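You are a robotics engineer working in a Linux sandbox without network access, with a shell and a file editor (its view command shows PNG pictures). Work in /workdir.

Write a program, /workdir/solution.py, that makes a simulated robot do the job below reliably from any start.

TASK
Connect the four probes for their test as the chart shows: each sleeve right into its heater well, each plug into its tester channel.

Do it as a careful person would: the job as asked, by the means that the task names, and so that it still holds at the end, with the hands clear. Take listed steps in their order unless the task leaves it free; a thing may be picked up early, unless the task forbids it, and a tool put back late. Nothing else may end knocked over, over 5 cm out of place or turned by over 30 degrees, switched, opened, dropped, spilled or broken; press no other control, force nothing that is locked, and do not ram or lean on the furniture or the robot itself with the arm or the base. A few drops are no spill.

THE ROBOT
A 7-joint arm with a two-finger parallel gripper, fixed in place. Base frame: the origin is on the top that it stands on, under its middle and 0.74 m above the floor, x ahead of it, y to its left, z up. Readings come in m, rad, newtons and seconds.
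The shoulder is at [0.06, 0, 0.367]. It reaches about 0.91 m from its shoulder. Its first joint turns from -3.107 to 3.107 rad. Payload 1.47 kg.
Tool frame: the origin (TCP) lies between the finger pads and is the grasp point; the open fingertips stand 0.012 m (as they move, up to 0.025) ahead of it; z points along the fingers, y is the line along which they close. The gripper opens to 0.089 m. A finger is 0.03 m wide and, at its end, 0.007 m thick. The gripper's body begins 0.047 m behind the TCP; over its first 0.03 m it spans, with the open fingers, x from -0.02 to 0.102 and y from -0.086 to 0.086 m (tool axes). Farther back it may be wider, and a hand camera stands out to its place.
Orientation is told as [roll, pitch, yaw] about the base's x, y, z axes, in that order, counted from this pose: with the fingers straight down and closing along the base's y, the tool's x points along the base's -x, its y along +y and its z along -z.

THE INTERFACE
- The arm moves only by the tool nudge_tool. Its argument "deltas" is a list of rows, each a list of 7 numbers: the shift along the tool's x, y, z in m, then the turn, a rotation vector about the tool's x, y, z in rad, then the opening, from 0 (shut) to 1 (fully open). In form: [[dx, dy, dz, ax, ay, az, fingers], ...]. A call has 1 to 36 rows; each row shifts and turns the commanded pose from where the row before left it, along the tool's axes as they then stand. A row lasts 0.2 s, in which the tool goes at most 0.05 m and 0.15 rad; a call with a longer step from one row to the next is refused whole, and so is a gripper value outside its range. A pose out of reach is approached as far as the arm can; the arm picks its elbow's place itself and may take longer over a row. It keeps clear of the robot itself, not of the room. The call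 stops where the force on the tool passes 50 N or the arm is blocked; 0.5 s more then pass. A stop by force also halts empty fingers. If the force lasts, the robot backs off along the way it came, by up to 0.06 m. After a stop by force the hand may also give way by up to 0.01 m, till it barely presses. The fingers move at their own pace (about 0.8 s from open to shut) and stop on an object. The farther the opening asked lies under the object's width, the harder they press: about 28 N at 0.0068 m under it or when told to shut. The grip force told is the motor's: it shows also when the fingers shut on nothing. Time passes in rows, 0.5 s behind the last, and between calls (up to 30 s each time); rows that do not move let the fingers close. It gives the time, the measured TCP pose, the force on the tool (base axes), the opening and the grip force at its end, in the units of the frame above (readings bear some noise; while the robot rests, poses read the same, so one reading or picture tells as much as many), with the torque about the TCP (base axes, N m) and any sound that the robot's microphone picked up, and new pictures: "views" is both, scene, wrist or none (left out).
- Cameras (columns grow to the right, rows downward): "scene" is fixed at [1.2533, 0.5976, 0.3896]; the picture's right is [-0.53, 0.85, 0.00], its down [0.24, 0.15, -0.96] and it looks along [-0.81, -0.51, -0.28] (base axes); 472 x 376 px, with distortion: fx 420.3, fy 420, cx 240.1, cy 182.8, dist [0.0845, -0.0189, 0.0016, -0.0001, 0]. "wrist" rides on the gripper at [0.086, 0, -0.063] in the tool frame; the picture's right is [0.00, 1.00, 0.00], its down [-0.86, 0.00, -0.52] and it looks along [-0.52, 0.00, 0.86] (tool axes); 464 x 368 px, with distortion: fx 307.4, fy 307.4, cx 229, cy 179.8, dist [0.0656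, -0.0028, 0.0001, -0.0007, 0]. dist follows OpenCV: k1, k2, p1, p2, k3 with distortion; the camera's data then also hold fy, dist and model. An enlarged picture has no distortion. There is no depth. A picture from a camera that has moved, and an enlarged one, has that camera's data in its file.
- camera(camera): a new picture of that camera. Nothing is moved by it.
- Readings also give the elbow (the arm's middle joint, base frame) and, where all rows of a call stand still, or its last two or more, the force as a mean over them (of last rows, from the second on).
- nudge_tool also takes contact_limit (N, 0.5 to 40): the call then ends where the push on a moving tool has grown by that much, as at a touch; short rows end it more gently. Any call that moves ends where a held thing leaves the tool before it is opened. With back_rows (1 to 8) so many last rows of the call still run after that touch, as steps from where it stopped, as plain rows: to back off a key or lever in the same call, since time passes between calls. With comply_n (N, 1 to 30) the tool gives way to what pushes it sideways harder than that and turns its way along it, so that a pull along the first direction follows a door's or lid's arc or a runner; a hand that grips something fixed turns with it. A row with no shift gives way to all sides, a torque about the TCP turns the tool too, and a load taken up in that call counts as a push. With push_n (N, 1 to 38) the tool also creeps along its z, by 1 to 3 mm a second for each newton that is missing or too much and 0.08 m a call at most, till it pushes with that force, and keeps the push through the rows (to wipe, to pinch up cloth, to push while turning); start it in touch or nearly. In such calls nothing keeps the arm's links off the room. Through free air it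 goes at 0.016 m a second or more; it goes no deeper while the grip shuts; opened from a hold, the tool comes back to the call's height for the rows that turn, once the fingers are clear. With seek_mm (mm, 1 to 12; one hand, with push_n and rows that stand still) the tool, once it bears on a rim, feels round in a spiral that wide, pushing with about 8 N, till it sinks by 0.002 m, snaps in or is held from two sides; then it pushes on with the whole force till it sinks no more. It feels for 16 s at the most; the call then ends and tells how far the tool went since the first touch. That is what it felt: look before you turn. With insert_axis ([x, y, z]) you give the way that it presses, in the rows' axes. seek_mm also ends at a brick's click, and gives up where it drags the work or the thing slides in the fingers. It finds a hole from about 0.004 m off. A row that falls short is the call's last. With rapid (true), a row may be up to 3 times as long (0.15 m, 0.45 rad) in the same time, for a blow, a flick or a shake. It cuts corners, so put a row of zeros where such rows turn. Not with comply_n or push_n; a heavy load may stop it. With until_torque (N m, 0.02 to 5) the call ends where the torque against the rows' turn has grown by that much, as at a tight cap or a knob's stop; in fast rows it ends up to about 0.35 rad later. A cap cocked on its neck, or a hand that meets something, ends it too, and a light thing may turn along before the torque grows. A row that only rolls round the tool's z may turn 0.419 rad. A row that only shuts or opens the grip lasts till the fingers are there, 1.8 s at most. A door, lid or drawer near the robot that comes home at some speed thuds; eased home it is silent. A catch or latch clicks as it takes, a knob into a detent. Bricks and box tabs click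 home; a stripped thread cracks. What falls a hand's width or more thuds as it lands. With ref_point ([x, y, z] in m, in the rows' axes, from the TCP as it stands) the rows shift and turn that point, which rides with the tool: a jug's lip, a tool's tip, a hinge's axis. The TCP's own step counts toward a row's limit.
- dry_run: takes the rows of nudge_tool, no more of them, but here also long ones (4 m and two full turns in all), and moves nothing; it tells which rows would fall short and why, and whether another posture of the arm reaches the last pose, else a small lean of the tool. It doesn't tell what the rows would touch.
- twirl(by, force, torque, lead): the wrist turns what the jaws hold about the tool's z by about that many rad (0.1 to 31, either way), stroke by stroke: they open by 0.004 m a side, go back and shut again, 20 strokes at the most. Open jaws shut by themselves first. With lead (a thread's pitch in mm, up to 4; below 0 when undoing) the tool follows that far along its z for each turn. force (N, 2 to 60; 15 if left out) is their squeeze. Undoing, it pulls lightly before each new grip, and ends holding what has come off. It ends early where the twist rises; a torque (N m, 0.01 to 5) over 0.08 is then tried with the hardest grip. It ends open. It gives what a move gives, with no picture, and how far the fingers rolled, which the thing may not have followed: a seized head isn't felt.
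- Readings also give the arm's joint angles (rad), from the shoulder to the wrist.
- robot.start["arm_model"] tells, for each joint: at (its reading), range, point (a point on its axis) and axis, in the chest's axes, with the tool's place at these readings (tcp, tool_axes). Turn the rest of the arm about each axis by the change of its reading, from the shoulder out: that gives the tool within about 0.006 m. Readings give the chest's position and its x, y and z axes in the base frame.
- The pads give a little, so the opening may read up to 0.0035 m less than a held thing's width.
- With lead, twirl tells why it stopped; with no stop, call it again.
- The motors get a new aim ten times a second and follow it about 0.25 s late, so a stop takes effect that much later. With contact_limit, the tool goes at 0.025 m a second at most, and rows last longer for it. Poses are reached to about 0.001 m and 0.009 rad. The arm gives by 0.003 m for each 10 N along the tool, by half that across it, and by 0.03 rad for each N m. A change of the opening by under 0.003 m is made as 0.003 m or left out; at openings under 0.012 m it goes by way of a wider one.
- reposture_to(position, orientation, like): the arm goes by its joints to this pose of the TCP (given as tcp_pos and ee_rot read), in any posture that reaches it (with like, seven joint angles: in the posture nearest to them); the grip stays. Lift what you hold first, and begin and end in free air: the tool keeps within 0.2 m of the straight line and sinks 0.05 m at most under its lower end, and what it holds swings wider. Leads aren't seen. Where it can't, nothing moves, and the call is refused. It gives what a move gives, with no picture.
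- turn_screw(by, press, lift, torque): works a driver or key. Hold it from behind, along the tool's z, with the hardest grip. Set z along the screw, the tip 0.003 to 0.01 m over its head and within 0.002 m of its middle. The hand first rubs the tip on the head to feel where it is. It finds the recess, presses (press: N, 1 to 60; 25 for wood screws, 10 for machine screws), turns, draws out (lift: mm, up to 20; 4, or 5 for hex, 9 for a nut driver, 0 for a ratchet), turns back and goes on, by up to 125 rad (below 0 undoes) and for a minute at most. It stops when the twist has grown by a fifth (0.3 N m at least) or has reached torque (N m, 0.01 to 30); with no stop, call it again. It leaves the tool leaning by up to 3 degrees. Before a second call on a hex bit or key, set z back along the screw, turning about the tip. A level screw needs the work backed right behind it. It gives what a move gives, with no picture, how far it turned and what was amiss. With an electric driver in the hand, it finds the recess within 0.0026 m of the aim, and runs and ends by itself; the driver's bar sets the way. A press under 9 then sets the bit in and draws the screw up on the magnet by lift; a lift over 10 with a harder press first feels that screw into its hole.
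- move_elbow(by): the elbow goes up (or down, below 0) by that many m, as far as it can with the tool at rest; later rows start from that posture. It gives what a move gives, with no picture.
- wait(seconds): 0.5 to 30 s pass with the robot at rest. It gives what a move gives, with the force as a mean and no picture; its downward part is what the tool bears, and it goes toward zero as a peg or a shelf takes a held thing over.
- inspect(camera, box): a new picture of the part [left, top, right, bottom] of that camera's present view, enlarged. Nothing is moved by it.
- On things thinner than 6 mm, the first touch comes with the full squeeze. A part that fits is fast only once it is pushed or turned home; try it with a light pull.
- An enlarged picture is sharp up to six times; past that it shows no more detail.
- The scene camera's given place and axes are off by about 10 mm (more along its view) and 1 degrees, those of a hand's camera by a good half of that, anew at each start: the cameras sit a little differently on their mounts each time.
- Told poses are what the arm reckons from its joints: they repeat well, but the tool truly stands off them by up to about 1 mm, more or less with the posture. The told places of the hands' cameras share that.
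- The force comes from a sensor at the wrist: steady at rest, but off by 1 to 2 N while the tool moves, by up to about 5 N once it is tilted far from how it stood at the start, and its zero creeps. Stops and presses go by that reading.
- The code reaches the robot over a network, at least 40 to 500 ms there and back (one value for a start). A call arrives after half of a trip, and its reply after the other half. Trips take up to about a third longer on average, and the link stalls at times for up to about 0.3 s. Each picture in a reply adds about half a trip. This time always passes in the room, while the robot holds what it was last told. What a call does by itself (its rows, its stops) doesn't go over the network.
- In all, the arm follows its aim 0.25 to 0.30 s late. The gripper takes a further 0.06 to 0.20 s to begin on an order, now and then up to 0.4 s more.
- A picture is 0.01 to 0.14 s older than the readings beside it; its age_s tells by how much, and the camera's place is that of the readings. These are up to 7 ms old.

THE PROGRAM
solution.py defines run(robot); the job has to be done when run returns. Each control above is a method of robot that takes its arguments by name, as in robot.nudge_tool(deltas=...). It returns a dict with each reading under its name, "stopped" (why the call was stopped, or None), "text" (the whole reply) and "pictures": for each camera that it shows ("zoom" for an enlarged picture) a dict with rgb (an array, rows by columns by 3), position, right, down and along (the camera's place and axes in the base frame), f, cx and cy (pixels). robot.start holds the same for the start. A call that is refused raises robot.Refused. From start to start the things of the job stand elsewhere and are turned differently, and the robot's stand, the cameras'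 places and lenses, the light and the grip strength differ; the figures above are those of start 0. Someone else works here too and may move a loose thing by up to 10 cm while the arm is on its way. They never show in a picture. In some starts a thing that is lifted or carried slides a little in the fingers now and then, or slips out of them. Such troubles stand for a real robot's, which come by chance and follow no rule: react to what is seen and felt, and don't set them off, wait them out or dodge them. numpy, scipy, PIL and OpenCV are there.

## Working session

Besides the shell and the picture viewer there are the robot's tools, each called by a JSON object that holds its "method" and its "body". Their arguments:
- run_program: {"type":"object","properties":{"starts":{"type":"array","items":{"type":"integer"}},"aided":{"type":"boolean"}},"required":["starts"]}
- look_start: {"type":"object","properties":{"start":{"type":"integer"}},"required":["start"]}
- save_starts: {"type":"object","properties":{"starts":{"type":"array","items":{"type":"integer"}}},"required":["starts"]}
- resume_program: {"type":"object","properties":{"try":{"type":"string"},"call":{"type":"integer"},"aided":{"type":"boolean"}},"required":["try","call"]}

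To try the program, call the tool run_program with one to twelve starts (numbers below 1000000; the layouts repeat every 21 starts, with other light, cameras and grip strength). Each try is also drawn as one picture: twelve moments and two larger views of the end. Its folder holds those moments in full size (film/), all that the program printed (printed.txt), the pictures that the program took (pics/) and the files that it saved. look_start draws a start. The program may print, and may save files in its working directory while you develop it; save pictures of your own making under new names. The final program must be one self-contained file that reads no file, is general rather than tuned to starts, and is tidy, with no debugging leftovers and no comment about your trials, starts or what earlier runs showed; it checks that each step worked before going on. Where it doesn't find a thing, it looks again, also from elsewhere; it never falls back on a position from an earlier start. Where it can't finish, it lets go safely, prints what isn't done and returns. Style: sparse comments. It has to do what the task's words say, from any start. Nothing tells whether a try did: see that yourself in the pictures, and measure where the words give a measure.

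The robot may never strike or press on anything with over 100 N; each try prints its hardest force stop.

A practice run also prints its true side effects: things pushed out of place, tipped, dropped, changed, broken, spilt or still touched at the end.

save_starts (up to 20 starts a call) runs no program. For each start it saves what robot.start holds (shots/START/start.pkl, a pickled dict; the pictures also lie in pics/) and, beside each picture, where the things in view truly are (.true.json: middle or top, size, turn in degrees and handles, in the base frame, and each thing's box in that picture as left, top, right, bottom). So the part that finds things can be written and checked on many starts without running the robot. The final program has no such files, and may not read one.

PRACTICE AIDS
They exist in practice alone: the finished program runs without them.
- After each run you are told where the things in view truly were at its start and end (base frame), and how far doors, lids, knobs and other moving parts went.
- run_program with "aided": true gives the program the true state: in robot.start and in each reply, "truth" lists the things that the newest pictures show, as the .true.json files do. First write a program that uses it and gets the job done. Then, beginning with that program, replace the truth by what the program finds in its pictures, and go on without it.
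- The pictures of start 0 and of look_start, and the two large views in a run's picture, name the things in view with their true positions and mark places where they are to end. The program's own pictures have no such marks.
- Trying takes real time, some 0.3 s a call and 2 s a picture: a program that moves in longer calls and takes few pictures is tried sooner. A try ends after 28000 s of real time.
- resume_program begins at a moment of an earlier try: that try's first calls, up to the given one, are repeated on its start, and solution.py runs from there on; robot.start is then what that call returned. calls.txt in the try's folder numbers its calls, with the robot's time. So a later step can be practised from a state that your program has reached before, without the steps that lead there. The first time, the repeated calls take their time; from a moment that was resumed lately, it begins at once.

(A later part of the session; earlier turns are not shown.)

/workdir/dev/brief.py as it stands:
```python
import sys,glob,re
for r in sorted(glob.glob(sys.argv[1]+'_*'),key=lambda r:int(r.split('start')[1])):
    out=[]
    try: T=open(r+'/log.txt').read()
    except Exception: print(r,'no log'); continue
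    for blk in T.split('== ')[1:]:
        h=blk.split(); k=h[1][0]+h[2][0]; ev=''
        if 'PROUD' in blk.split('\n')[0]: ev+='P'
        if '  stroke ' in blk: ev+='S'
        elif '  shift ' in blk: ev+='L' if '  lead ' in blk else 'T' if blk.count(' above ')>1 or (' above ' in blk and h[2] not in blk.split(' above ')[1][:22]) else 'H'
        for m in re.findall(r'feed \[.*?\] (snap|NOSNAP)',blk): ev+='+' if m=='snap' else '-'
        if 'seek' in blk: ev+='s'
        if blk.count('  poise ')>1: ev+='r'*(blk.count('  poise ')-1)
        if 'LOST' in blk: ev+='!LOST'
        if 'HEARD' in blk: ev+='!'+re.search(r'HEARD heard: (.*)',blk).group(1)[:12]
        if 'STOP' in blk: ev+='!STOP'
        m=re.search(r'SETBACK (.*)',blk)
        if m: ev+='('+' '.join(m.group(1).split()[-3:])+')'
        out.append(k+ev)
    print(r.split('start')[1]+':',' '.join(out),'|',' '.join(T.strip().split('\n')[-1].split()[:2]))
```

{"method": "run_program", "body": {"starts": [11,12,13,16,0,1,4,9,15,5,32,33], "aided": true}}

```text
start 11: the program ran to its end; ended at 787 s after 484 calls; force stops 0; side effects: none; picture: runs/022_start11/film.png
truly, at the start (base frame, m): red probe lead middle [0.378, -0.021, 0.003]; red probe sleeve middle [0.604, -0.021, 0.007], turned 12.0 degrees; red jack plug middle [0.161, -0.019, 0.007], turned 154.0 degrees; blue probe lead middle [0.432, 0.226, 0.003]; blue probe sleeve middle [0.657, 0.211, 0.007], turned -3.0 degrees; blue jack plug middle [0.215, 0.24, 0.007], turned -178.0 degrees; green probe lead middle [0.434, 0.085, 0.003]; green probe sleeve middle [0.657, 0.059, 0.007], turned -4.0 degrees; green jack plug middle [0.222, 0.13, 0.007], turned 160.0 degrees; yellow probe lead middle [0.503, 0.122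, 0.004]; yellow probe sleeve middle [0.725, 0.167, 0.007], turned 10.0 degrees; yellow jack plug middle [0.296, 0.06, 0.007], turned -158.0 degrees
truly, at the end (base frame, m): red probe lead middle [0.54, 0.044, 0.028]; red probe sleeve middle [0.68, -0.045, 0.045], turned 26.0 degrees; red jack plug middle [0.38, -0.037, 0.045], turned 155.0 degrees; blue probe lead middle [0.552, 0.075, 0.028]; blue probe sleeve middle [0.64, -0.046, 0.045], turned 103.0 degrees; blue jack plug middle [0.46, -0.037, 0.045], turned 70.0 degrees; green probe lead middle [0.472, 0.061, 0.031]; green probe sleeve middle [0.6, -0.046, 0.045], turned 127.0 degrees; green jack plug middle [0.34, -0.037, 0.045], turned 115.0 degrees; yellow probe lead middle [0.49, 0.075, 0.023]; yellow probe sleeve middle [0.56, -0.046, 0.045], turned 74.0 degrees; yellow jack plug middle [0.42, -0.037, 0.045], turned 106.0 degrees; test chart middle [0.545, -0.293, 0.173], turned 179.0 degrees
All four probes are connected as the chart shows.

start 12: the program ran to its end; ended at 924 s after 588 calls; force stops 3, the hardest at 50 N; side effects: none; picture: runs/022_start12/film.png
truly, at the start (base frame, m): red probe lead middle [0.386, 0.198, 0.003]; red probe sleeve middle [0.612, 0.188, 0.007], turned 9.0 degrees; red jack plug middle [0.17, 0.205, 0.007], turned 145.0 degrees; blue probe lead middle [0.485, 0.429, 0.003]; blue probe sleeve middle [0.711, 0.432, 0.007], turned 1.0 degrees; blue jack plug middle [0.268, 0.427, 0.007], turned -174.0 degrees; green probe lead middle [0.603, 0.22, 0.003]; green probe sleeve middle [0.827, 0.255, 0.007], turned 22.0 degrees; green jack plug middle [0.389, 0.184, 0.007], turned -168.0 degrees; yellow probe lead middle [0.484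, 0.353, 0.003]; yellow probe sleeve middle [0.709, 0.379, 0.007], turned 0.0 degrees; yellow jack plug middle [0.269, 0.327, 0.007], turned -168.0 degrees; test chart middle [0.463, -0.123, 0.173], turned -179.0 degrees
truly, at the end (base frame, m): red probe lead middle [0.531, 0.246, 0.023]; red probe sleeve middle [0.68, 0.154, 0.045], turned 64.0 degrees; red jack plug middle [0.38, 0.163, 0.045], turned 65.0 degrees; blue probe lead middle [0.555, 0.273, 0.022]; blue probe sleeve middle [0.64, 0.154, 0.045], turned 120.0 degrees; blue jack plug middle [0.46, 0.163, 0.045], turned 137.0 degrees; green probe lead middle [0.472, 0.258, 0.021]; green probe sleeve middle [0.6, 0.154, 0.045], turned 144.0 degrees; green jack plug middle [0.34, 0.163, 0.045], turned 84.0 degrees; yellow probe lead middle [0.489, 0.275, 0.021]; yellow probe sleeve middle [0.56, 0.154, 0.045], turned 99.0 degrees; yellow jack plug middle [0.42, 0.163, 0.045], turned 49.0 degrees; test chart middle [0.463, -0.123, 0.173], turned -179.0 degrees
All four probes are connected as the chart shows.

start 13: the program ran to its end; ended at 822 s after 529 calls; force stops 0; side effects: none; picture: runs/022_start13/film.png
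truly, at the start (base frame, m): red probe lead middle [0.619, 0.1, 0.003]; red probe sleeve middle [0.837, 0.16, 0.007], turned 24.0 degrees; red jack plug middle [0.41, 0.052, 0.007], turned 166.0 degrees; blue probe lead middle [0.598, 0.144, 0.004]; blue probe sleeve middle [0.819, 0.101, 0.006], turned -13.0 degrees; blue jack plug middle [0.383, 0.171, 0.007], turned 162.0 degrees; green probe lead middle [0.511, 0.126, 0.006]; green probe sleeve middle [0.715, 0.219, 0.009], turned 15.0 degrees; green jack plug middle [0.304, 0.061, 0.007], turned 170.0 degrees; yellow probe lead middle [0.469, 0.211, 0.003]; yellow probe sleeve middle [0.693, 0.181, 0.007], turned 143.0 degrees; yellow jack plug middle [0.254, 0.238, 0.007], turned 179.0 degrees
truly, at the end (base frame, m): red probe lead middle [0.529, 0.097, 0.025]; red probe sleeve middle [0.68, 0.004, 0.045], turned 55.0 degrees; red jack plug middle [0.38, 0.013, 0.045], turned 39.0 degrees; blue probe lead middle [0.562, 0.117, 0.022]; blue probe sleeve middle [0.64, 0.004, 0.045], turned 51.0 degrees; blue jack plug middle [0.46, 0.013, 0.045], turned -4.0 degrees; green probe lead middle [0.455, 0.103, 0.029]; green probe sleeve middle [0.6, 0.004, 0.045], turned 0.0 degrees; green jack plug middle [0.34, 0.013, 0.045], turned 180.0 degrees; yellow probe lead middle [0.49, 0.126, 0.026]; yellow probe sleeve middle [0.56, 0.004, 0.045], turned 15.0 degrees; yellow jack plug middle [0.42, 0.013, 0.045], turned -108.0 degrees; test chart middle [0.533, -0.272, 0.173], turned 179.0 degrees
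truly, parts that move: flat sample box right side turns from 90 (shut) to 0 (open) degrees: 0 at the start, 0 to 0 on the way, 0 at the end; flat sample box right front ear turns from 90 (shut) to 0 (open) degrees: -0 at the start, -0 to -0 on the way, -0 at the end
All four probes are connected as the chart shows.

start 16: the program ran to its end; ended at 824 s after 472 calls; force stops 0; side effects: none; picture: runs/022_start16/film.png
truly, at the start (base frame, m): red probe lead middle [0.361, 0.154, 0.003]; red probe sleeve middle [0.576, 0.123, 0.007], turned 4.0 degrees; red jack plug middle [0.153, 0.182, 0.007], turned 147.0 degrees; blue probe lead middle [0.397, 0.248, 0.003]; blue probe sleeve middle [0.623, 0.228, 0.007], turned -5.0 degrees; blue jack plug middle [0.181, 0.268, 0.007], turned -180.0 degrees; green probe lead middle [0.516, 0.187, 0.005]; green probe sleeve middle [0.735, 0.145, 0.007], turned -31.0 degrees; green jack plug middle [0.31, 0.178, 0.009], turned -105.0 degrees; yellow probe lead middle [0.42, 0.161, 0.004]; yellow probe sleeve middle [0.645, 0.175, 0.007], turned -123.0 degrees; yellow jack plug middle [0.205, 0.138, 0.007], turned -119.0 degrees
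truly, at the end (base frame, m): red probe lead middle [0.479, 0.147, 0.025]; red probe sleeve middle [0.63, 0.055, 0.045], turned 115.0 degrees; red jack plug middle [0.33, 0.063, 0.045], turned 57.0 degrees; blue probe lead middle [0.504, 0.173, 0.022]; blue probe sleeve middle [0.59, 0.054, 0.045], turned 112.0 degrees; blue jack plug middle [0.41, 0.063, 0.045], turned 105.0 degrees; green probe lead middle [0.421, 0.16, 0.024]; green probe sleeve middle [0.55, 0.054, 0.045], turned 85.0 degrees; green jack plug middle [0.29, 0.063, 0.045], turned 112.0 degrees; yellow probe lead middle [0.432, 0.161, 0.023]; yellow probe sleeve middle [0.51, 0.054, 0.045], turned 93.0 degrees; yellow jack plug middle [0.37, 0.063, 0.045], turned 70.0 degrees; test chart middle [0.367, -0.191, 0.173], turned 173.0 degrees
truly, parts that move: flat sample box right back ear turns from 90 (shut) to 0 (open) degrees: 0 at the start, 0 to 0 on the way, 0 at the end; flat sample box right side turns from 90 (shut) to 0 (open) degrees: 0 at the start, 0 to 0 on the way, 0 at the end; flat sample box right lid wing turns from 90 (shut) to 0 (open) degrees: 0 at the start, 0 to 0 on the way, 0 at the end; flat sample box right front ear turns from 90 (shut) to 0 (open) degrees: -0 at the start, -0 to -0 on the way, -0 at the end
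All four probes are connected as the chart shows.

start 0: the program ran to its end; ended at 846 s after 568 calls; force stops 4, the hardest at 50 N; side effects: none; picture: runs/022_start0/film.png
truly, at the start (base frame, m): red probe lead middle [0.436, 0.138, 0.003]; red probe sleeve middle [0.655, 0.08, 0.007], turned 163.0 degrees; red jack plug middle [0.227, 0.193, 0.007], turned 141.0 degrees; blue probe lead middle [0.434, 0.207, 0.003]; blue probe sleeve middle [0.659, 0.183, 0.007], turned -6.0 degrees; blue jack plug middle [0.218, 0.23, 0.007], turned 179.0 degrees; green probe lead middle [0.576, 0.043, 0.003]; green probe sleeve middle [0.8, 0.012, 0.007], turned -2.0 degrees; green jack plug middle [0.361, 0.073, 0.007], turned 163.0 degrees; yellow probe lead middle [0.643, 0.079, 0.003]; yellow probe sleeve middle [0.862, 0.127, 0.007], turned 10.0 degrees; yellow jack plug middle [0.43, 0.039, 0.007], turned -171.0 degrees
truly, at the end (base frame, m): red probe lead middle [0.531, 0.098, 0.029]; red probe sleeve middle [0.68, 0.004, 0.045], turned 135.0 degrees; red jack plug middle [0.38, 0.013, 0.045], turned 104.0 degrees; blue probe lead middle [0.553, 0.124, 0.024]; blue probe sleeve middle [0.64, 0.004, 0.045], turned 117.0 degrees; blue jack plug middle [0.46, 0.013, 0.045], turned 102.0 degrees; green probe lead middle [0.474, 0.107, 0.021]; green probe sleeve middle [0.6, 0.004, 0.045], turned 123.0 degrees; green jack plug middle [0.34, 0.013, 0.045], turned 92.0 degrees; yellow probe lead middle [0.489, 0.126, 0.022]; yellow probe sleeve middle [0.56, 0.005, 0.045], turned 96.0 degrees; yellow jack plug middle [0.42, 0.013, 0.045], turned 47.0 degrees; test chart middle [0.579, -0.251, 0.173], turned 174.0 degrees
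All four probes are connected as the chart shows.

start 1: the program ran to its end; ended at 773 s after 472 calls; force stops 0; side effects: none; picture: runs/022_start1/film.png
truly, at the start (base frame, m): red probe lead middle [0.438, 0.286, 0.003]; red probe sleeve middle [0.664, 0.264, 0.007], turned 6.0 degrees; red jack plug middle [0.223, 0.308, 0.007], turned 148.0 degrees; blue probe lead middle [0.544, 0.354, 0.003]; blue probe sleeve middle [0.77, 0.349, 0.007], turned -1.0 degrees; blue jack plug middle [0.327, 0.359, 0.007], turned -176.0 degrees; green probe lead middle [0.509, 0.161, 0.003]; green probe sleeve middle [0.734, 0.14, 0.007], turned -2.0 degrees; green jack plug middle [0.293, 0.182, 0.007], turned 172.0 degrees; yellow probe lead middle [0.638, 0.227, 0.003]; yellow probe sleeve middle [0.858, 0.177, 0.007], turned -20.0 degrees; yellow jack plug middle [0.426, 0.274, 0.007], turned 173.0 degrees
truly, at the end (base frame, m): red probe lead middle [0.58, 0.199, 0.031]; red probe sleeve middle [0.73, 0.105, 0.045], turned 130.0 degrees; red jack plug middle [0.43, 0.113, 0.045], turned 33.0 degrees; blue probe lead middle [0.603, 0.223, 0.024]; blue probe sleeve middle [0.69, 0.104, 0.045], turned 89.0 degrees; blue jack plug middle [0.51, 0.113, 0.045], turned 93.0 degrees; green probe lead middle [0.521, 0.208, 0.021]; green probe sleeve middle [0.65, 0.104, 0.045], turned 126.0 degrees; green jack plug middle [0.39, 0.113, 0.045], turned 84.0 degrees; yellow probe lead middle [0.538, 0.225, 0.02]; yellow probe sleeve middle [0.61, 0.104, 0.045], turned 56.0 degrees; yellow jack plug middle [0.47, 0.113, 0.045], turned 42.0 degrees; test chart middle [0.487, -0.161, 0.173], turned -179.0 degrees
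All four probes are connected as the chart shows.

start 4: the program ran to its end; ended at 1562 s after 863 calls; force stops 0; side effects: none; picture: runs/022_start4/film.png
truly, at the start (base frame, m): red probe lead middle [0.542, 0.177, 0.004]; red probe sleeve middle [0.758, 0.215, 0.007], turned -15.0 degrees; red jack plug middle [0.345, 0.096, 0.007], turned -101.0 degrees; blue probe lead middle [0.431, 0.212, 0.003]; blue probe sleeve middle [0.656, 0.233, 0.007], turned 5.0 degrees; blue jack plug middle [0.215, 0.193, 0.007], turned -171.0 degrees; green probe lead middle [0.436, 0.122, 0.004]; green probe sleeve middle [0.661, 0.118, 0.007], turned -45.0 degrees; green jack plug middle [0.22, 0.135, 0.007], turned -129.0 degrees; yellow probe lead middle [0.608, 0.165, 0.003]; yellow probe sleeve middle [0.832, 0.15, 0.007], turned -11.0 degrees; yellow jack plug middle [0.392, 0.181, 0.007], turned 179.0 degrees
truly, at the end (base frame, m): red probe lead middle [0.578, 0.148, 0.029]; red probe sleeve middle [0.73, 0.055, 0.045], turned 0.0 degrees; red jack plug middle [0.43, 0.063, 0.045], turned 180.0 degrees; blue probe lead middle [0.6, 0.173, 0.022]; blue probe sleeve middle [0.69, 0.054, 0.045], turned 144.0 degrees; blue jack plug middle [0.51, 0.063, 0.045], turned 139.0 degrees; green probe lead middle [0.522, 0.158, 0.019]; green probe sleeve middle [0.65, 0.054, 0.045], turned 17.0 degrees; green jack plug middle [0.39, 0.064, 0.045], turned 176.0 degrees; yellow probe lead middle [0.576, 0.144, 0.036]; yellow probe sleeve middle [0.61, 0.054, 0.045], turned -174.0 degrees; yellow jack plug middle [0.47, 0.063, 0.045], turned 0.0 degrees; test chart middle [0.491, -0.212, 0.173], turned 177.0 degrees
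All four probes are connected as the chart shows.

start 9: the program ran to its end; ended at 701 s after 474 calls; force stops 1, the hardest at 50 N; side effects: none; picture: runs/022_start9/film.png
truly, at the start (base frame, m): red probe lead middle [0.432, 0.127, 0.003]; red probe sleeve middle [0.652, 0.179, 0.007], turned 27.0 degrees; red jack plug middle [0.221, 0.079, 0.007], turned 173.0 degrees; blue probe lead middle [0.44, 0.253, 0.003]; blue probe sleeve middle [0.664, 0.286, 0.007], turned 9.0 degrees; blue jack plug middle [0.226, 0.221, 0.007], turned -166.0 degrees; green probe lead middle [0.55, 0.085, 0.004]; green probe sleeve middle [0.773, 0.104, 0.007], turned 45.0 degrees; green jack plug middle [0.336, 0.065, 0.007], turned 95.0 degrees; yellow probe lead middle [0.51, 0.087, 0.003]; yellow probe sleeve middle [0.734, 0.062, 0.007], turned -5.0 degrees; yellow jack plug middle [0.296, 0.116, 0.007], turned 174.0 degrees
truly, at the end (base frame, m): red probe lead middle [0.527, 0.095, 0.023]; red probe sleeve middle [0.68, 0.004, 0.045], turned 118.0 degrees; red jack plug middle [0.38, 0.013, 0.045], turned 91.0 degrees; blue probe lead middle [0.554, 0.123, 0.022]; blue probe sleeve middle [0.64, 0.004, 0.045], turned 147.0 degrees; blue jack plug middle [0.46, 0.013, 0.045], turned -52.0 degrees; green probe lead middle [0.487, 0.1, 0.025]; green probe sleeve middle [0.6, 0.004, 0.045], turned 45.0 degrees; green jack plug middle [0.34, 0.013, 0.045], turned 179.0 degrees; yellow probe lead middle [0.504, 0.103, 0.027]; yellow probe sleeve middle [0.56, 0.004, 0.045], turned 178.0 degrees; yellow jack plug middle [0.42, 0.013, 0.045], turned -45.0 degrees; test chart middle [0.55, -0.239, 0.173], turned -178.0 degrees
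All four probes are connected as the chart shows.

start 15: the program ran to its end; ended at 1063 s after 649 calls; force stops 0; side effects: none; picture: runs/022_start15/film.png
truly, at the start (base frame, m): red probe lead middle [0.608, 0.207, 0.003]; red probe sleeve middle [0.831, 0.165, 0.007], turned 2.0 degrees; red jack plug middle [0.395, 0.247, 0.007], turned 113.0 degrees; blue probe lead middle [0.597, 0.338, 0.003]; blue probe sleeve middle [0.823, 0.338, 0.007], turned 0.0 degrees; blue jack plug middle [0.38, 0.339, 0.007], turned -175.0 degrees; green probe lead middle [0.45, 0.212, 0.003]; green probe sleeve middle [0.676, 0.204, 0.006], turned -1.0 degrees; green jack plug middle [0.234, 0.224, 0.007], turned 140.0 degrees; yellow probe lead middle [0.473, 0.32, 0.003]; yellow probe sleeve middle [0.698, 0.33, 0.007], turned -4.0 degrees; yellow jack plug middle [0.256, 0.308, 0.007], turned -171.0 degrees
truly, at the end (base frame, m): red probe lead middle [0.582, 0.199, 0.032]; red probe sleeve middle [0.73, 0.104, 0.045], turned 125.0 degrees; red jack plug middle [0.43, 0.113, 0.045], turned 120.0 degrees; blue probe lead middle [0.602, 0.224, 0.026]; blue probe sleeve middle [0.69, 0.104, 0.045], turned 47.0 degrees; blue jack plug middle [0.51, 0.113, 0.045], turned 140.0 degrees; green probe lead middle [0.52, 0.208, 0.021]; green probe sleeve middle [0.65, 0.104, 0.045], turned 110.0 degrees; green jack plug middle [0.39, 0.113, 0.045], turned 139.0 degrees; yellow probe lead middle [0.516, 0.223, 0.023]; yellow probe sleeve middle [0.61, 0.104, 0.045], turned 51.0 degrees; yellow jack plug middle [0.47, 0.113, 0.045], turned 60.0 degrees; test chart middle [0.439, -0.148, 0.173], turned 179.0 degrees
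All four probes are connected as the chart shows.

start 5: the program ran to its end; ended at 876 s after 550 calls; force stops 0; side effects: none; picture: runs/022_start5/film.png
truly, at the start (base frame, m): red probe lead middle [0.515, 0.057, 0.004]; red probe sleeve middle [0.734, 0.098, 0.007], turned 44.0 degrees; red jack plug middle [0.335, -0.052, 0.007], turned 179.0 degrees; blue probe lead middle [0.454, 0.191, 0.003]; blue probe sleeve middle [0.676, 0.152, 0.006], turned -17.0 degrees; blue jack plug middle [0.238, 0.206, 0.007], turned -124.0 degrees; green probe lead middle [0.436, 0.024, 0.003]; green probe sleeve middle [0.66, 0.037, 0.007], turned 6.0 degrees; green jack plug middle [0.219, 0.015, 0.007], turned 178.0 degrees; yellow probe lead middle [0.56, 0.169, 0.003]; yellow probe sleeve middle [0.783, 0.202, 0.007], turned 1.0 degrees; yellow jack plug middle [0.346, 0.132, 0.007], turned -174.0 degrees
truly, at the end (base frame, m): red probe lead middle [0.581, 0.048, 0.027]; red probe sleeve middle [0.73, -0.046, 0.045], turned 61.0 degrees; red jack plug middle [0.43, -0.037, 0.045], turned 77.0 degrees; blue probe lead middle [0.599, 0.073, 0.022]; blue probe sleeve middle [0.69, -0.046, 0.045], turned 46.0 degrees; blue jack plug middle [0.51, -0.037, 0.045], turned 98.0 degrees; green probe lead middle [0.52, 0.058, 0.021]; green probe sleeve middle [0.65, -0.046, 0.045], turned 104.0 degrees; green jack plug middle [0.39, -0.037, 0.045], turned 53.0 degrees; yellow probe lead middle [0.54, 0.075, 0.022]; yellow probe sleeve middle [0.61, -0.046, 0.045], turned 123.0 degrees; yellow jack plug middle [0.47, -0.037, 0.045], turned 60.0 degrees; test chart middle [0.628, -0.309, 0.173], turned 180.0 degrees
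All four probes are connected as the chart shows.

start 32: the program ran to its end; ended at 798 s after 477 calls; force stops 0; side effects: none; picture: runs/022_start32/film.png
truly, at the start (base frame, m): red probe lead middle [0.378, -0.021, 0.003]; red probe sleeve middle [0.604, -0.021, 0.007], turned 12.0 degrees; red jack plug middle [0.161, -0.019, 0.007], turned 154.0 degrees; blue probe lead middle [0.432, 0.226, 0.003]; blue probe sleeve middle [0.657, 0.211, 0.007], turned -3.0 degrees; blue jack plug middle [0.215, 0.24, 0.007], turned -178.0 degrees; green probe lead middle [0.434, 0.085, 0.003]; green probe sleeve middle [0.657, 0.059, 0.007], turned -4.0 degrees; green jack plug middle [0.222, 0.13, 0.007], turned 160.0 degrees; yellow probe lead middle [0.503, 0.122, 0.004]; yellow probe sleeve middle [0.725, 0.167, 0.007], turned 10.0 degrees; yellow jack plug middle [0.296, 0.06, 0.007], turned -158.0 degrees; test chart middle [0.545, -0.293, 0.173], turned 179.0 degrees
truly, at the end (base frame, m): red probe lead middle [0.538, 0.045, 0.026]; red probe sleeve middle [0.68, -0.045, 0.045], turned 15.0 degrees; red jack plug middle [0.38, -0.037, 0.045], turned 141.0 degrees; blue probe lead middle [0.553, 0.075, 0.026]; blue probe sleeve middle [0.64, -0.046, 0.045], turned 168.0 degrees; blue jack plug middle [0.46, -0.037, 0.045], turned 75.0 degrees; green probe lead middle [0.472, 0.061, 0.03]; green probe sleeve middle [0.6, -0.046, 0.045], turned 52.0 degrees; green jack plug middle [0.34, -0.037, 0.045], turned -173.0 degrees; yellow probe lead middle [0.49, 0.075, 0.022]; yellow probe sleeve middle [0.56, -0.046, 0.045], turned 123.0 degrees; yellow jack plug middle [0.42, -0.037, 0.045], turned 154.0 degrees; test chart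 middle [0.545, -0.293, 0.173], turned 179.0 degrees
All four probes are connected as the chart shows.

start 33: the program ran to its end; ended at 1029 s after 550 calls; force stops 3, the hardest at 50 N; side effects: none; picture: runs/022_start33/film.png
truly, at the start (base frame, m): red probe lead middle [0.386, 0.198, 0.003]; red probe sleeve middle [0.612, 0.188, 0.007], turned 9.0 degrees; red jack plug middle [0.17, 0.205, 0.007], turned 145.0 degrees; blue probe lead middle [0.485, 0.429, 0.003]; blue probe sleeve middle [0.711, 0.432, 0.007], turned 1.0 degrees; blue jack plug middle [0.268, 0.427, 0.007], turned -174.0 degrees; green probe lead middle [0.603, 0.22, 0.003]; green probe sleeve middle [0.827, 0.255, 0.007], turned 22.0 degrees; green jack plug middle [0.389, 0.184, 0.007], turned -168.0 degrees; yellow probe lead middle [0.484, 0.353, 0.003]; yellow probe sleeve middle [0.709, 0.379, 0.007], turned 0.0 degrees; yellow jack plug middle [0.269, 0.327, 0.007], turned -168.0 degrees; test chart middle [0.463, -0.123, 0.173], turned -179.0 degrees
truly, at the end (base frame, m): red probe lead middle [0.53, 0.246, 0.024]; red probe sleeve middle [0.68, 0.154, 0.045], turned 95.0 degrees; red jack plug middle [0.38, 0.163, 0.045], turned 101.0 degrees; blue probe lead middle [0.553, 0.273, 0.022]; blue probe sleeve middle [0.64, 0.154, 0.045], turned 38.0 degrees; blue jack plug middle [0.46, 0.163, 0.045], turned 94.0 degrees; green probe lead middle [0.471, 0.258, 0.021]; green probe sleeve middle [0.6, 0.154, 0.045], turned 114.0 degrees; green jack plug middle [0.34, 0.163, 0.045], turned 106.0 degrees; yellow probe lead middle [0.489, 0.275, 0.021]; yellow probe sleeve middle [0.56, 0.154, 0.045], turned 106.0 degrees; yellow jack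 plug middle [0.42, 0.163, 0.045], turned 102.0 degrees; test chart middle [0.463, -0.123, 0.173], turned -179.0 degrees
truly, parts that move: flat sample box right side turns from 90 (shut) to 0 (open) degrees: 0 at the start, 0 to 0 on the way, 0 at the end; flat sample box right back ear turns from 90 (shut) to 0 (open) degrees: 0 at the start, 0 to 0 on the way, 0 at the end; flat sample box right front ear turns from 90 (shut) to 0 (open) degrees: -0 at the start, -0 to -0 on the way, -0 at the end
All four probes are connected as the chart shows.
```

```bash
cd /workdir; python3 dev/brief.py runs/022; for s in 12 0 9 33; do echo "-- $s"; grep -v "seat\|loose" runs/022_start$s/log.txt | grep -B5 -A2 "STOP" | cut -c1-170; done | head -90
```

```text
0: gsH ypS!STOP ypS!STOP ypS!STOP ypH gpH gs+ gp+ rsH rs+ rpH rp+ ys+ bs+ bp+ yp+ | END 845.7
1: gsS gs+ gp+ ysL ys+ ypH yp+ rs+ rp+ bsL bs+ bp+ | END 773.3
4: rpH gsH gs+ gpH gp+ rs+ rpS rp(can be gripped) ysL ypS ypS ypS ypS ypS ypT ypL rpH ys(close on it) rp+ bsH bs+ bp+ ysH ysH ysH ysT ysL ysH ysS ys+r yp+r | END 1561.7
5: rpS rpS rpS rpS rpL rpH gs+ gp+ rsH rs-+s ys+ yp+ bs+ bp+ rp+ | END 876.2
9: ysH gpH rs+ rpS!STOP rpS rp+ gs+ gp+ ys+ yp+ bs+ bp+ | END 701.0
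11: rsS rsH rs+ rp+ ys+ yp+ gsH(lead is caught) gsH gs+ gp+ bs+ bp+ | END 786.8
12: gpS!STOP gpS!STOP gpS!STOP rsS rsH gpH rs+ rp+ gsL gs+ gpH gp+ ys+ yp+ bsL bs+ bp+ | END 923.9
13: rpH gpH rs+ rpH rp+ bs+ bp-+sr gsL gsH gs+ gp+ ys+ yp+ | END 821.8
15: rsL rs+ rpH rpH rpL rp(where it was) rpL gsH gs+ gp+ ysH ys+ yp+ bsL bs+ bp+ rpH(lead is caught) rpH!LOST(of the fingers) ypP- rp+ | END 1062.5
16: rsH rs+ rpH rp+ gs+ gp+ ys+ ypH yp+ bs+ bp+ | END 824.0
32: rsS rsH rs+ rp+ ys+ yp+ gsH(lead is caught) gs+ gp+ bs+r bp+ | END 797.9
33: gpS!STOP gpS!STOP gpS!STOP rsS rsH gpH rs+ rp+ gsL gs+ gp+ ys+ yp+ bsL bs+ bp+ | END 1029.2
-- 12
chart [0, 1, 2, 3, 2, 0, 3, 1]
chart [0, 1, 2, 3, 2, 0, 3, 1]
== 74s green plug 0  call 66
 [20]  above ('green', 'plug') plug [377.5 182.2] -168 0.81 None False
  stroke [-0.0 -7.0 6.5] [0.0 1.0 -0.0] touch [ 0.353 -0.449 -0.638]
  STOP 74 stopped in row 7: the force on the tool passed its limit at 50 N (the readings are from after the stop); the commanded pose is now the measured one
  stroked [1.0 17.5 -0.8] [-0.1  0.6  0.1] stopped in row 7: the force on the tool passed its limit at 50 N (the readings are from after the stop); the commanded pose is 
== 105s green plug 0  call 83
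 [23]  above ('green', 'plug') plug [377.0 192.2] -173 0.81 None False
  stroke [-0.0 -12.0 6.5] [0.0 1.0 -0.0] touch [-0.561  0.146 -0.838]
  STOP 91 stopped in row 6: the force on the tool passed its limit at 50 N (the readings are from after the stop); the commanded pose is now the measured one
  stroked [0.1 16.8 -1.0] [0.1 0.9 0.5] stopped in row 6: the force on the tool passed its limit at 50 N (the readings are from after the stop); the commanded pose is now
== 136s green plug 1  call 100
 [26]  above ('green', 'plug') plug [376.6 198.6] -175 0.81 None False
  stroke [-0.0 -12.0 6.5] [0.0 1.0 -0.0] touch [1.3 -0.0 -0.7]
  STOP 108 stopped in row 8: the force on the tool passed its limit at 50 N (the readings are from after the stop); the commanded pose is now the measured one
  stroked [-0.3 24.2 -1.3] [-0.1  0.5  0.5] stopped in row 8: the force on the tool passed its limit at 50 N (the readings are from after the stop); the commanded pose is
== 167s red sleeve 0  call 117
-- 0
  down [ 0.543  0.024 -0.328] None [0.1 0.1 0.4]
  gap 0.0132
== 108s yellow plug 0  call 80
 [20]  above ('yellow', 'plug') plug [421.8 37.6] -167 0.77 None False
  stroke [0.0 -12.0 6.5] [-0.0 1.0 -0.0] touch [-0.373  0.396 -0.338]
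  STOP 88 stopped in row 3: the force on the tool passed its limit at 50 N (the readings are from after the stop); the commanded pose is now the measured one
  stroked [-0.5 6.1 -0.5] [0.3 0.4 1.4] stopped in row 3: the force on the tool passed its limit at 50 N (the readings are from after the stop); the commanded pose is now
== 136s yellow plug 0  call 97
 [23]  above ('yellow', 'plug') plug [421.4 35.8] -165 0.77 None False
  stroke [0.0 -12.0 6.5] [-0.0 1.0 -0.0] touch [ 0.31  -0.487 -0.238]
  STOP 105 stopped in row 14: the force on the tool passed its limit at 50 N (the readings are from after the stop); the commanded pose is now the measured one
  stroked [-1.0 49.8 -2.1] [0.2 0.1 0.7] stopped in row 14: the force on the tool passed its limit at 50 N (the readings are from after the stop); the commanded pose is n
== 166s yellow plug 1  call 114
 [26]  above ('yellow', 'plug') plug [418.8 54.5] -168 0.79 None False
  STOP 121 stopped in row 12: the force on the tool passed its limit at 50 N (the readings are from after the stop); the commanded pose is now the measured one
  stroke [0.0 -12.0 6.5] [-0.0 1.0 -0.0] touch [-0.097 -0.438 -0.238]
  STOP 122 stopped in row 10: the force on the tool passed its limit at 50 N (the readings are from after the stop); the commanded pose is now the measured one
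  stroked [0.0 32.1 -1.5] [0.3 0.1 0.5] stopped in row 10: the force on the tool passed its limit at 50 N (the readings are from after the stop); the commanded pose is no
== 195s yellow plug 2  call 131
-- 9
  hole [ 0.2   -0.001 -0.4  ] 0.3
 -1.7:0 -0.2:0 1.3:0 1.8:2 5.7:-0 9.9:0 11.5:3 12.9:5 18.4:3 19.1:7 19.6:9 20.3:11 20.9:13 30.0:7 31.9:8  feed [0.18  0.437] snap 
== 204s red plug 0  call 139
 [28]  above ('red', 'plug') plug [310.2 99.0] -164 0.81 None False
  stroke [-0.0 -8.0 6.5] [-0.0 -1.0 -0.0] touch [-0.3 -0.2 -1.0]
  STOP 147 stopped in row 7: the force on the tool passed its limit at 50 N (the readings are from after the stop); the commanded pose is now the measured one
  stroked [-0.9 -22.3 -0.9] [ 0.2 -0.3  0.6] stopped in row 7: the force on the tool passed its limit at 50 N (the readings are from after the stop); the commanded pose i
== 232s red plug 0  call 156
-- 33
chart [0, 1, 2, 3, 2, 0, 3, 1]
chart [0, 1, 2, 3, 2, 0, 3, 1]
== 82s green plug 0  call 54
 [16]  above ('green', 'plug') plug [380.7 182.3] -168 0.76 None False
  stroke [0.0 -7.0 6.5] [-0.0 1.0 -0.0] touch [ 0.299  0.79  -0.238]
  STOP 62 stopped in row 11: the force on the tool passed its limit at 50 N (the readings are from after the stop); the commanded pose is now the measured one
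  stroked [0.2 34.7 -1.5] [-0.5  0.2  0.3] stopped in row 11: the force on the tool passed its limit at 50 N (the readings are from after the stop); the commanded pose is
== 117s green plug 0  call 71
 [19]  above ('green', 'plug') plug [378.5 200.3] -175 0.78 None False
  stroke [0.0 -12.0 6.5] [-0.0 1.0 -0.0] touch [ 0.328 -0.138 -0.038]
  STOP 79 stopped in row 4: the force on the tool passed its limit at 50 N (the readings are from after the stop); the commanded pose is now the measured one
  stroked [1.5 7.0 -0.0] [-0.1  0.5  0.7] stopped in row 4: the force on the tool passed its limit at 50 N (the readings are from after the stop); the commanded pose is n
== 150s green plug 1  call 88
 [22]  above ('green', 'plug') plug [378.7 203.1] -175 0.78 None False
  stroke [0.0 -12.0 6.5] [-0.0 1.0 -0.0] touch [ 0.205  0.202 -0.038]
  STOP 96 stopped in row 6: the force on the tool passed its limit at 50 N (the readings are from after the stop); the commanded pose is now the measured one
  stroked [0.3 14.6 -0.2] [-0.6  0.3  0.7] stopped in row 6: the force on the tool passed its limit at 50 N (the readings are from after the stop); the commanded pose is 
== 185s red sleeve 0  call 105
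```

```bash
cd /workdir; ls dev runs | head -80; wc -l dev/p*.py; cat dev/build.sh; cat dev/dbg2.py
```

```text
dev:
base.py
bench.py
brief.py
build.sh
cam.py
dbg.py
dbg2.py
e1.py
e2.py
ed.py
load.py
mkexp.py
mont.py
off.py
old_job.py
old_probes.py
p1_core.py
p2_boxes.py
p3_chart.py
p4_probes.py
p5_job.py
setup_quick.py
show.py
sum.sh
t_setup.py
v17

runs:
002_start2
004_start1
005_start1
006_start1
007_start0
007_start1
007_start10
007_start11
007_start2
007_start3
007_start4
007_start5
007_start6
007_start7
007_start8
007_start9
008_start10
008_start11
008_start6
009_start1
010_start1
011_start12
011_start13
011_start14
011_start15
011_start16
011_start17
011_start18
011_start19
011_start20
012_start1
012_start3
013_start1
014_start1
015_start0
015_start1
015_start2
015_start3
016_start1
017_start0
017_start1
017_start10
017_start12
017_start13
017_start3
017_start4
017_start5
017_start6
017_start7
017_start8
017_start9
  297 dev/p1_core.py
  105 dev/p2_boxes.py
   77 dev/p3_chart.py
  243 dev/p4_probes.py
  676 dev/p5_job.py
 1398 total
#!/bin/bash
cd /workdir; cat dev/p[0-9]_*.py "$@" > solution.py; python3 -c "import ast;ast.parse(open('solution.py').read())"; wc -l solution.py


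import pickle, sys, time
np.set_printoptions(precision=3, suppress=True, linewidth=250, legacy="1.25")
LOG = open("log.txt", "w"); TRACE = open("trace.txt", "w"); PICS = []; TRUTH = [None]
def fmt(x):
    if isinstance(x, np.ndarray) and x.ndim == 1 and np.abs(x).max() > 0.9: return "[" + " ".join(f"{v:.1f}" for v in x) + "]"
    return x
def say(*a):
    print(*map(fmt, a), file=LOG, flush=True)
    if a[0].startswith("=="): print(*a, file=TRACE, flush=True)
def trace(short, *a):
    print(" " + short, end="", file=LOG); print(short, *map(fmt, a), file=TRACE, flush=True)
_look = Eye.look
def look(self, points=None, margin=10):
    v = _look(self, points, margin); arm = self.arm
    if not PICS or PICS[-1]["P"]["rgb"] is not v.rgb:
        PICS.append(dict(P=dict(rgb=v.rgb, position=v.told_pos, right=v.told_axes[0], down=v.told_axes[1], along=v.told_axes[2], f=v.focal[0], fy=v.focal[1], cx=v.middle[0], cy=v.middle[1], dist=v.dist), p=arm.pos, R=arm.rot, q=arm.joints, gap=arm.gap, mount=v.mount.copy(), t=arm.reply["time"], truth=TRUTH[0], placed=set(JOB[0].placed)))
    return v
Eye.look = look
def tag(name, end=None):
    PICS[-1]["tag"] = name
    print(f" [{len(PICS)-1}]", end="", file=LOG)
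    if end is not None:
        PICS[-1].setdefault("ends", []).append((end.colour, end.kind, end.front, end.frame))
        for t in (TRUTH[0] or []) if name != "seat" else []:
            if end.colour in t["name"] and end.kind in t["name"]:
                mid = end.at((METAL_LENGTH[end.kind] - HANDLE_LENGTH) / 2)
                print("<", fmt((np.array(t["centre"]) - mid) @ end.frame * 1000 + 1e-9), "tilt", t.get("tilt"), ">", end="", file=LOG)
_init = Job.__init__; JOB = []
def init(self, robot):
    _init(self, robot); JOB.append(self)
Job.__init__ = init
class Proxy:
    def __init__(self, robot): self.r = robot
    def __getattr__(self, n):
        f = getattr(self.r, n)
        if n not in ("camera", "inspect", "nudge_tool", "reposture_to"): return f
        def g(**k):
            out = f(**k); CALLS[0] += 1
            if n in ("camera", "inspect"): TRUTH[0] = out.get("truth")
            for l in out["text"].splitlines():
                if l.startswith("heard") and "snap" not in l: say("  HEARD", l)
            if out.get("stopped") and "as much as was asked" not in out["stopped"] and "seek_mm" not in k: say("  STOP", CALLS[0], out["stopped"][:150])
            return out
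        return g
CALLS = [0]
_run = run
def run(robot):
    t0 = time.time()
    try: _run(Proxy(robot))
    finally:
        j = JOB[0]; PICS[0]["boxes"] = {k: (b.middle, b.heading) for k, b in j.boxes.items()}; PICS[0]["wiring"] = j.wiring
        pickle.dump(PICS, open("log.pkl", "wb")); say("END", j.arm.reply["time"], len(PICS), "real", round(time.time() - t0), "cpu", round(time.process_time()), {k: v for k, v in j.setbacks.items() if v})
```

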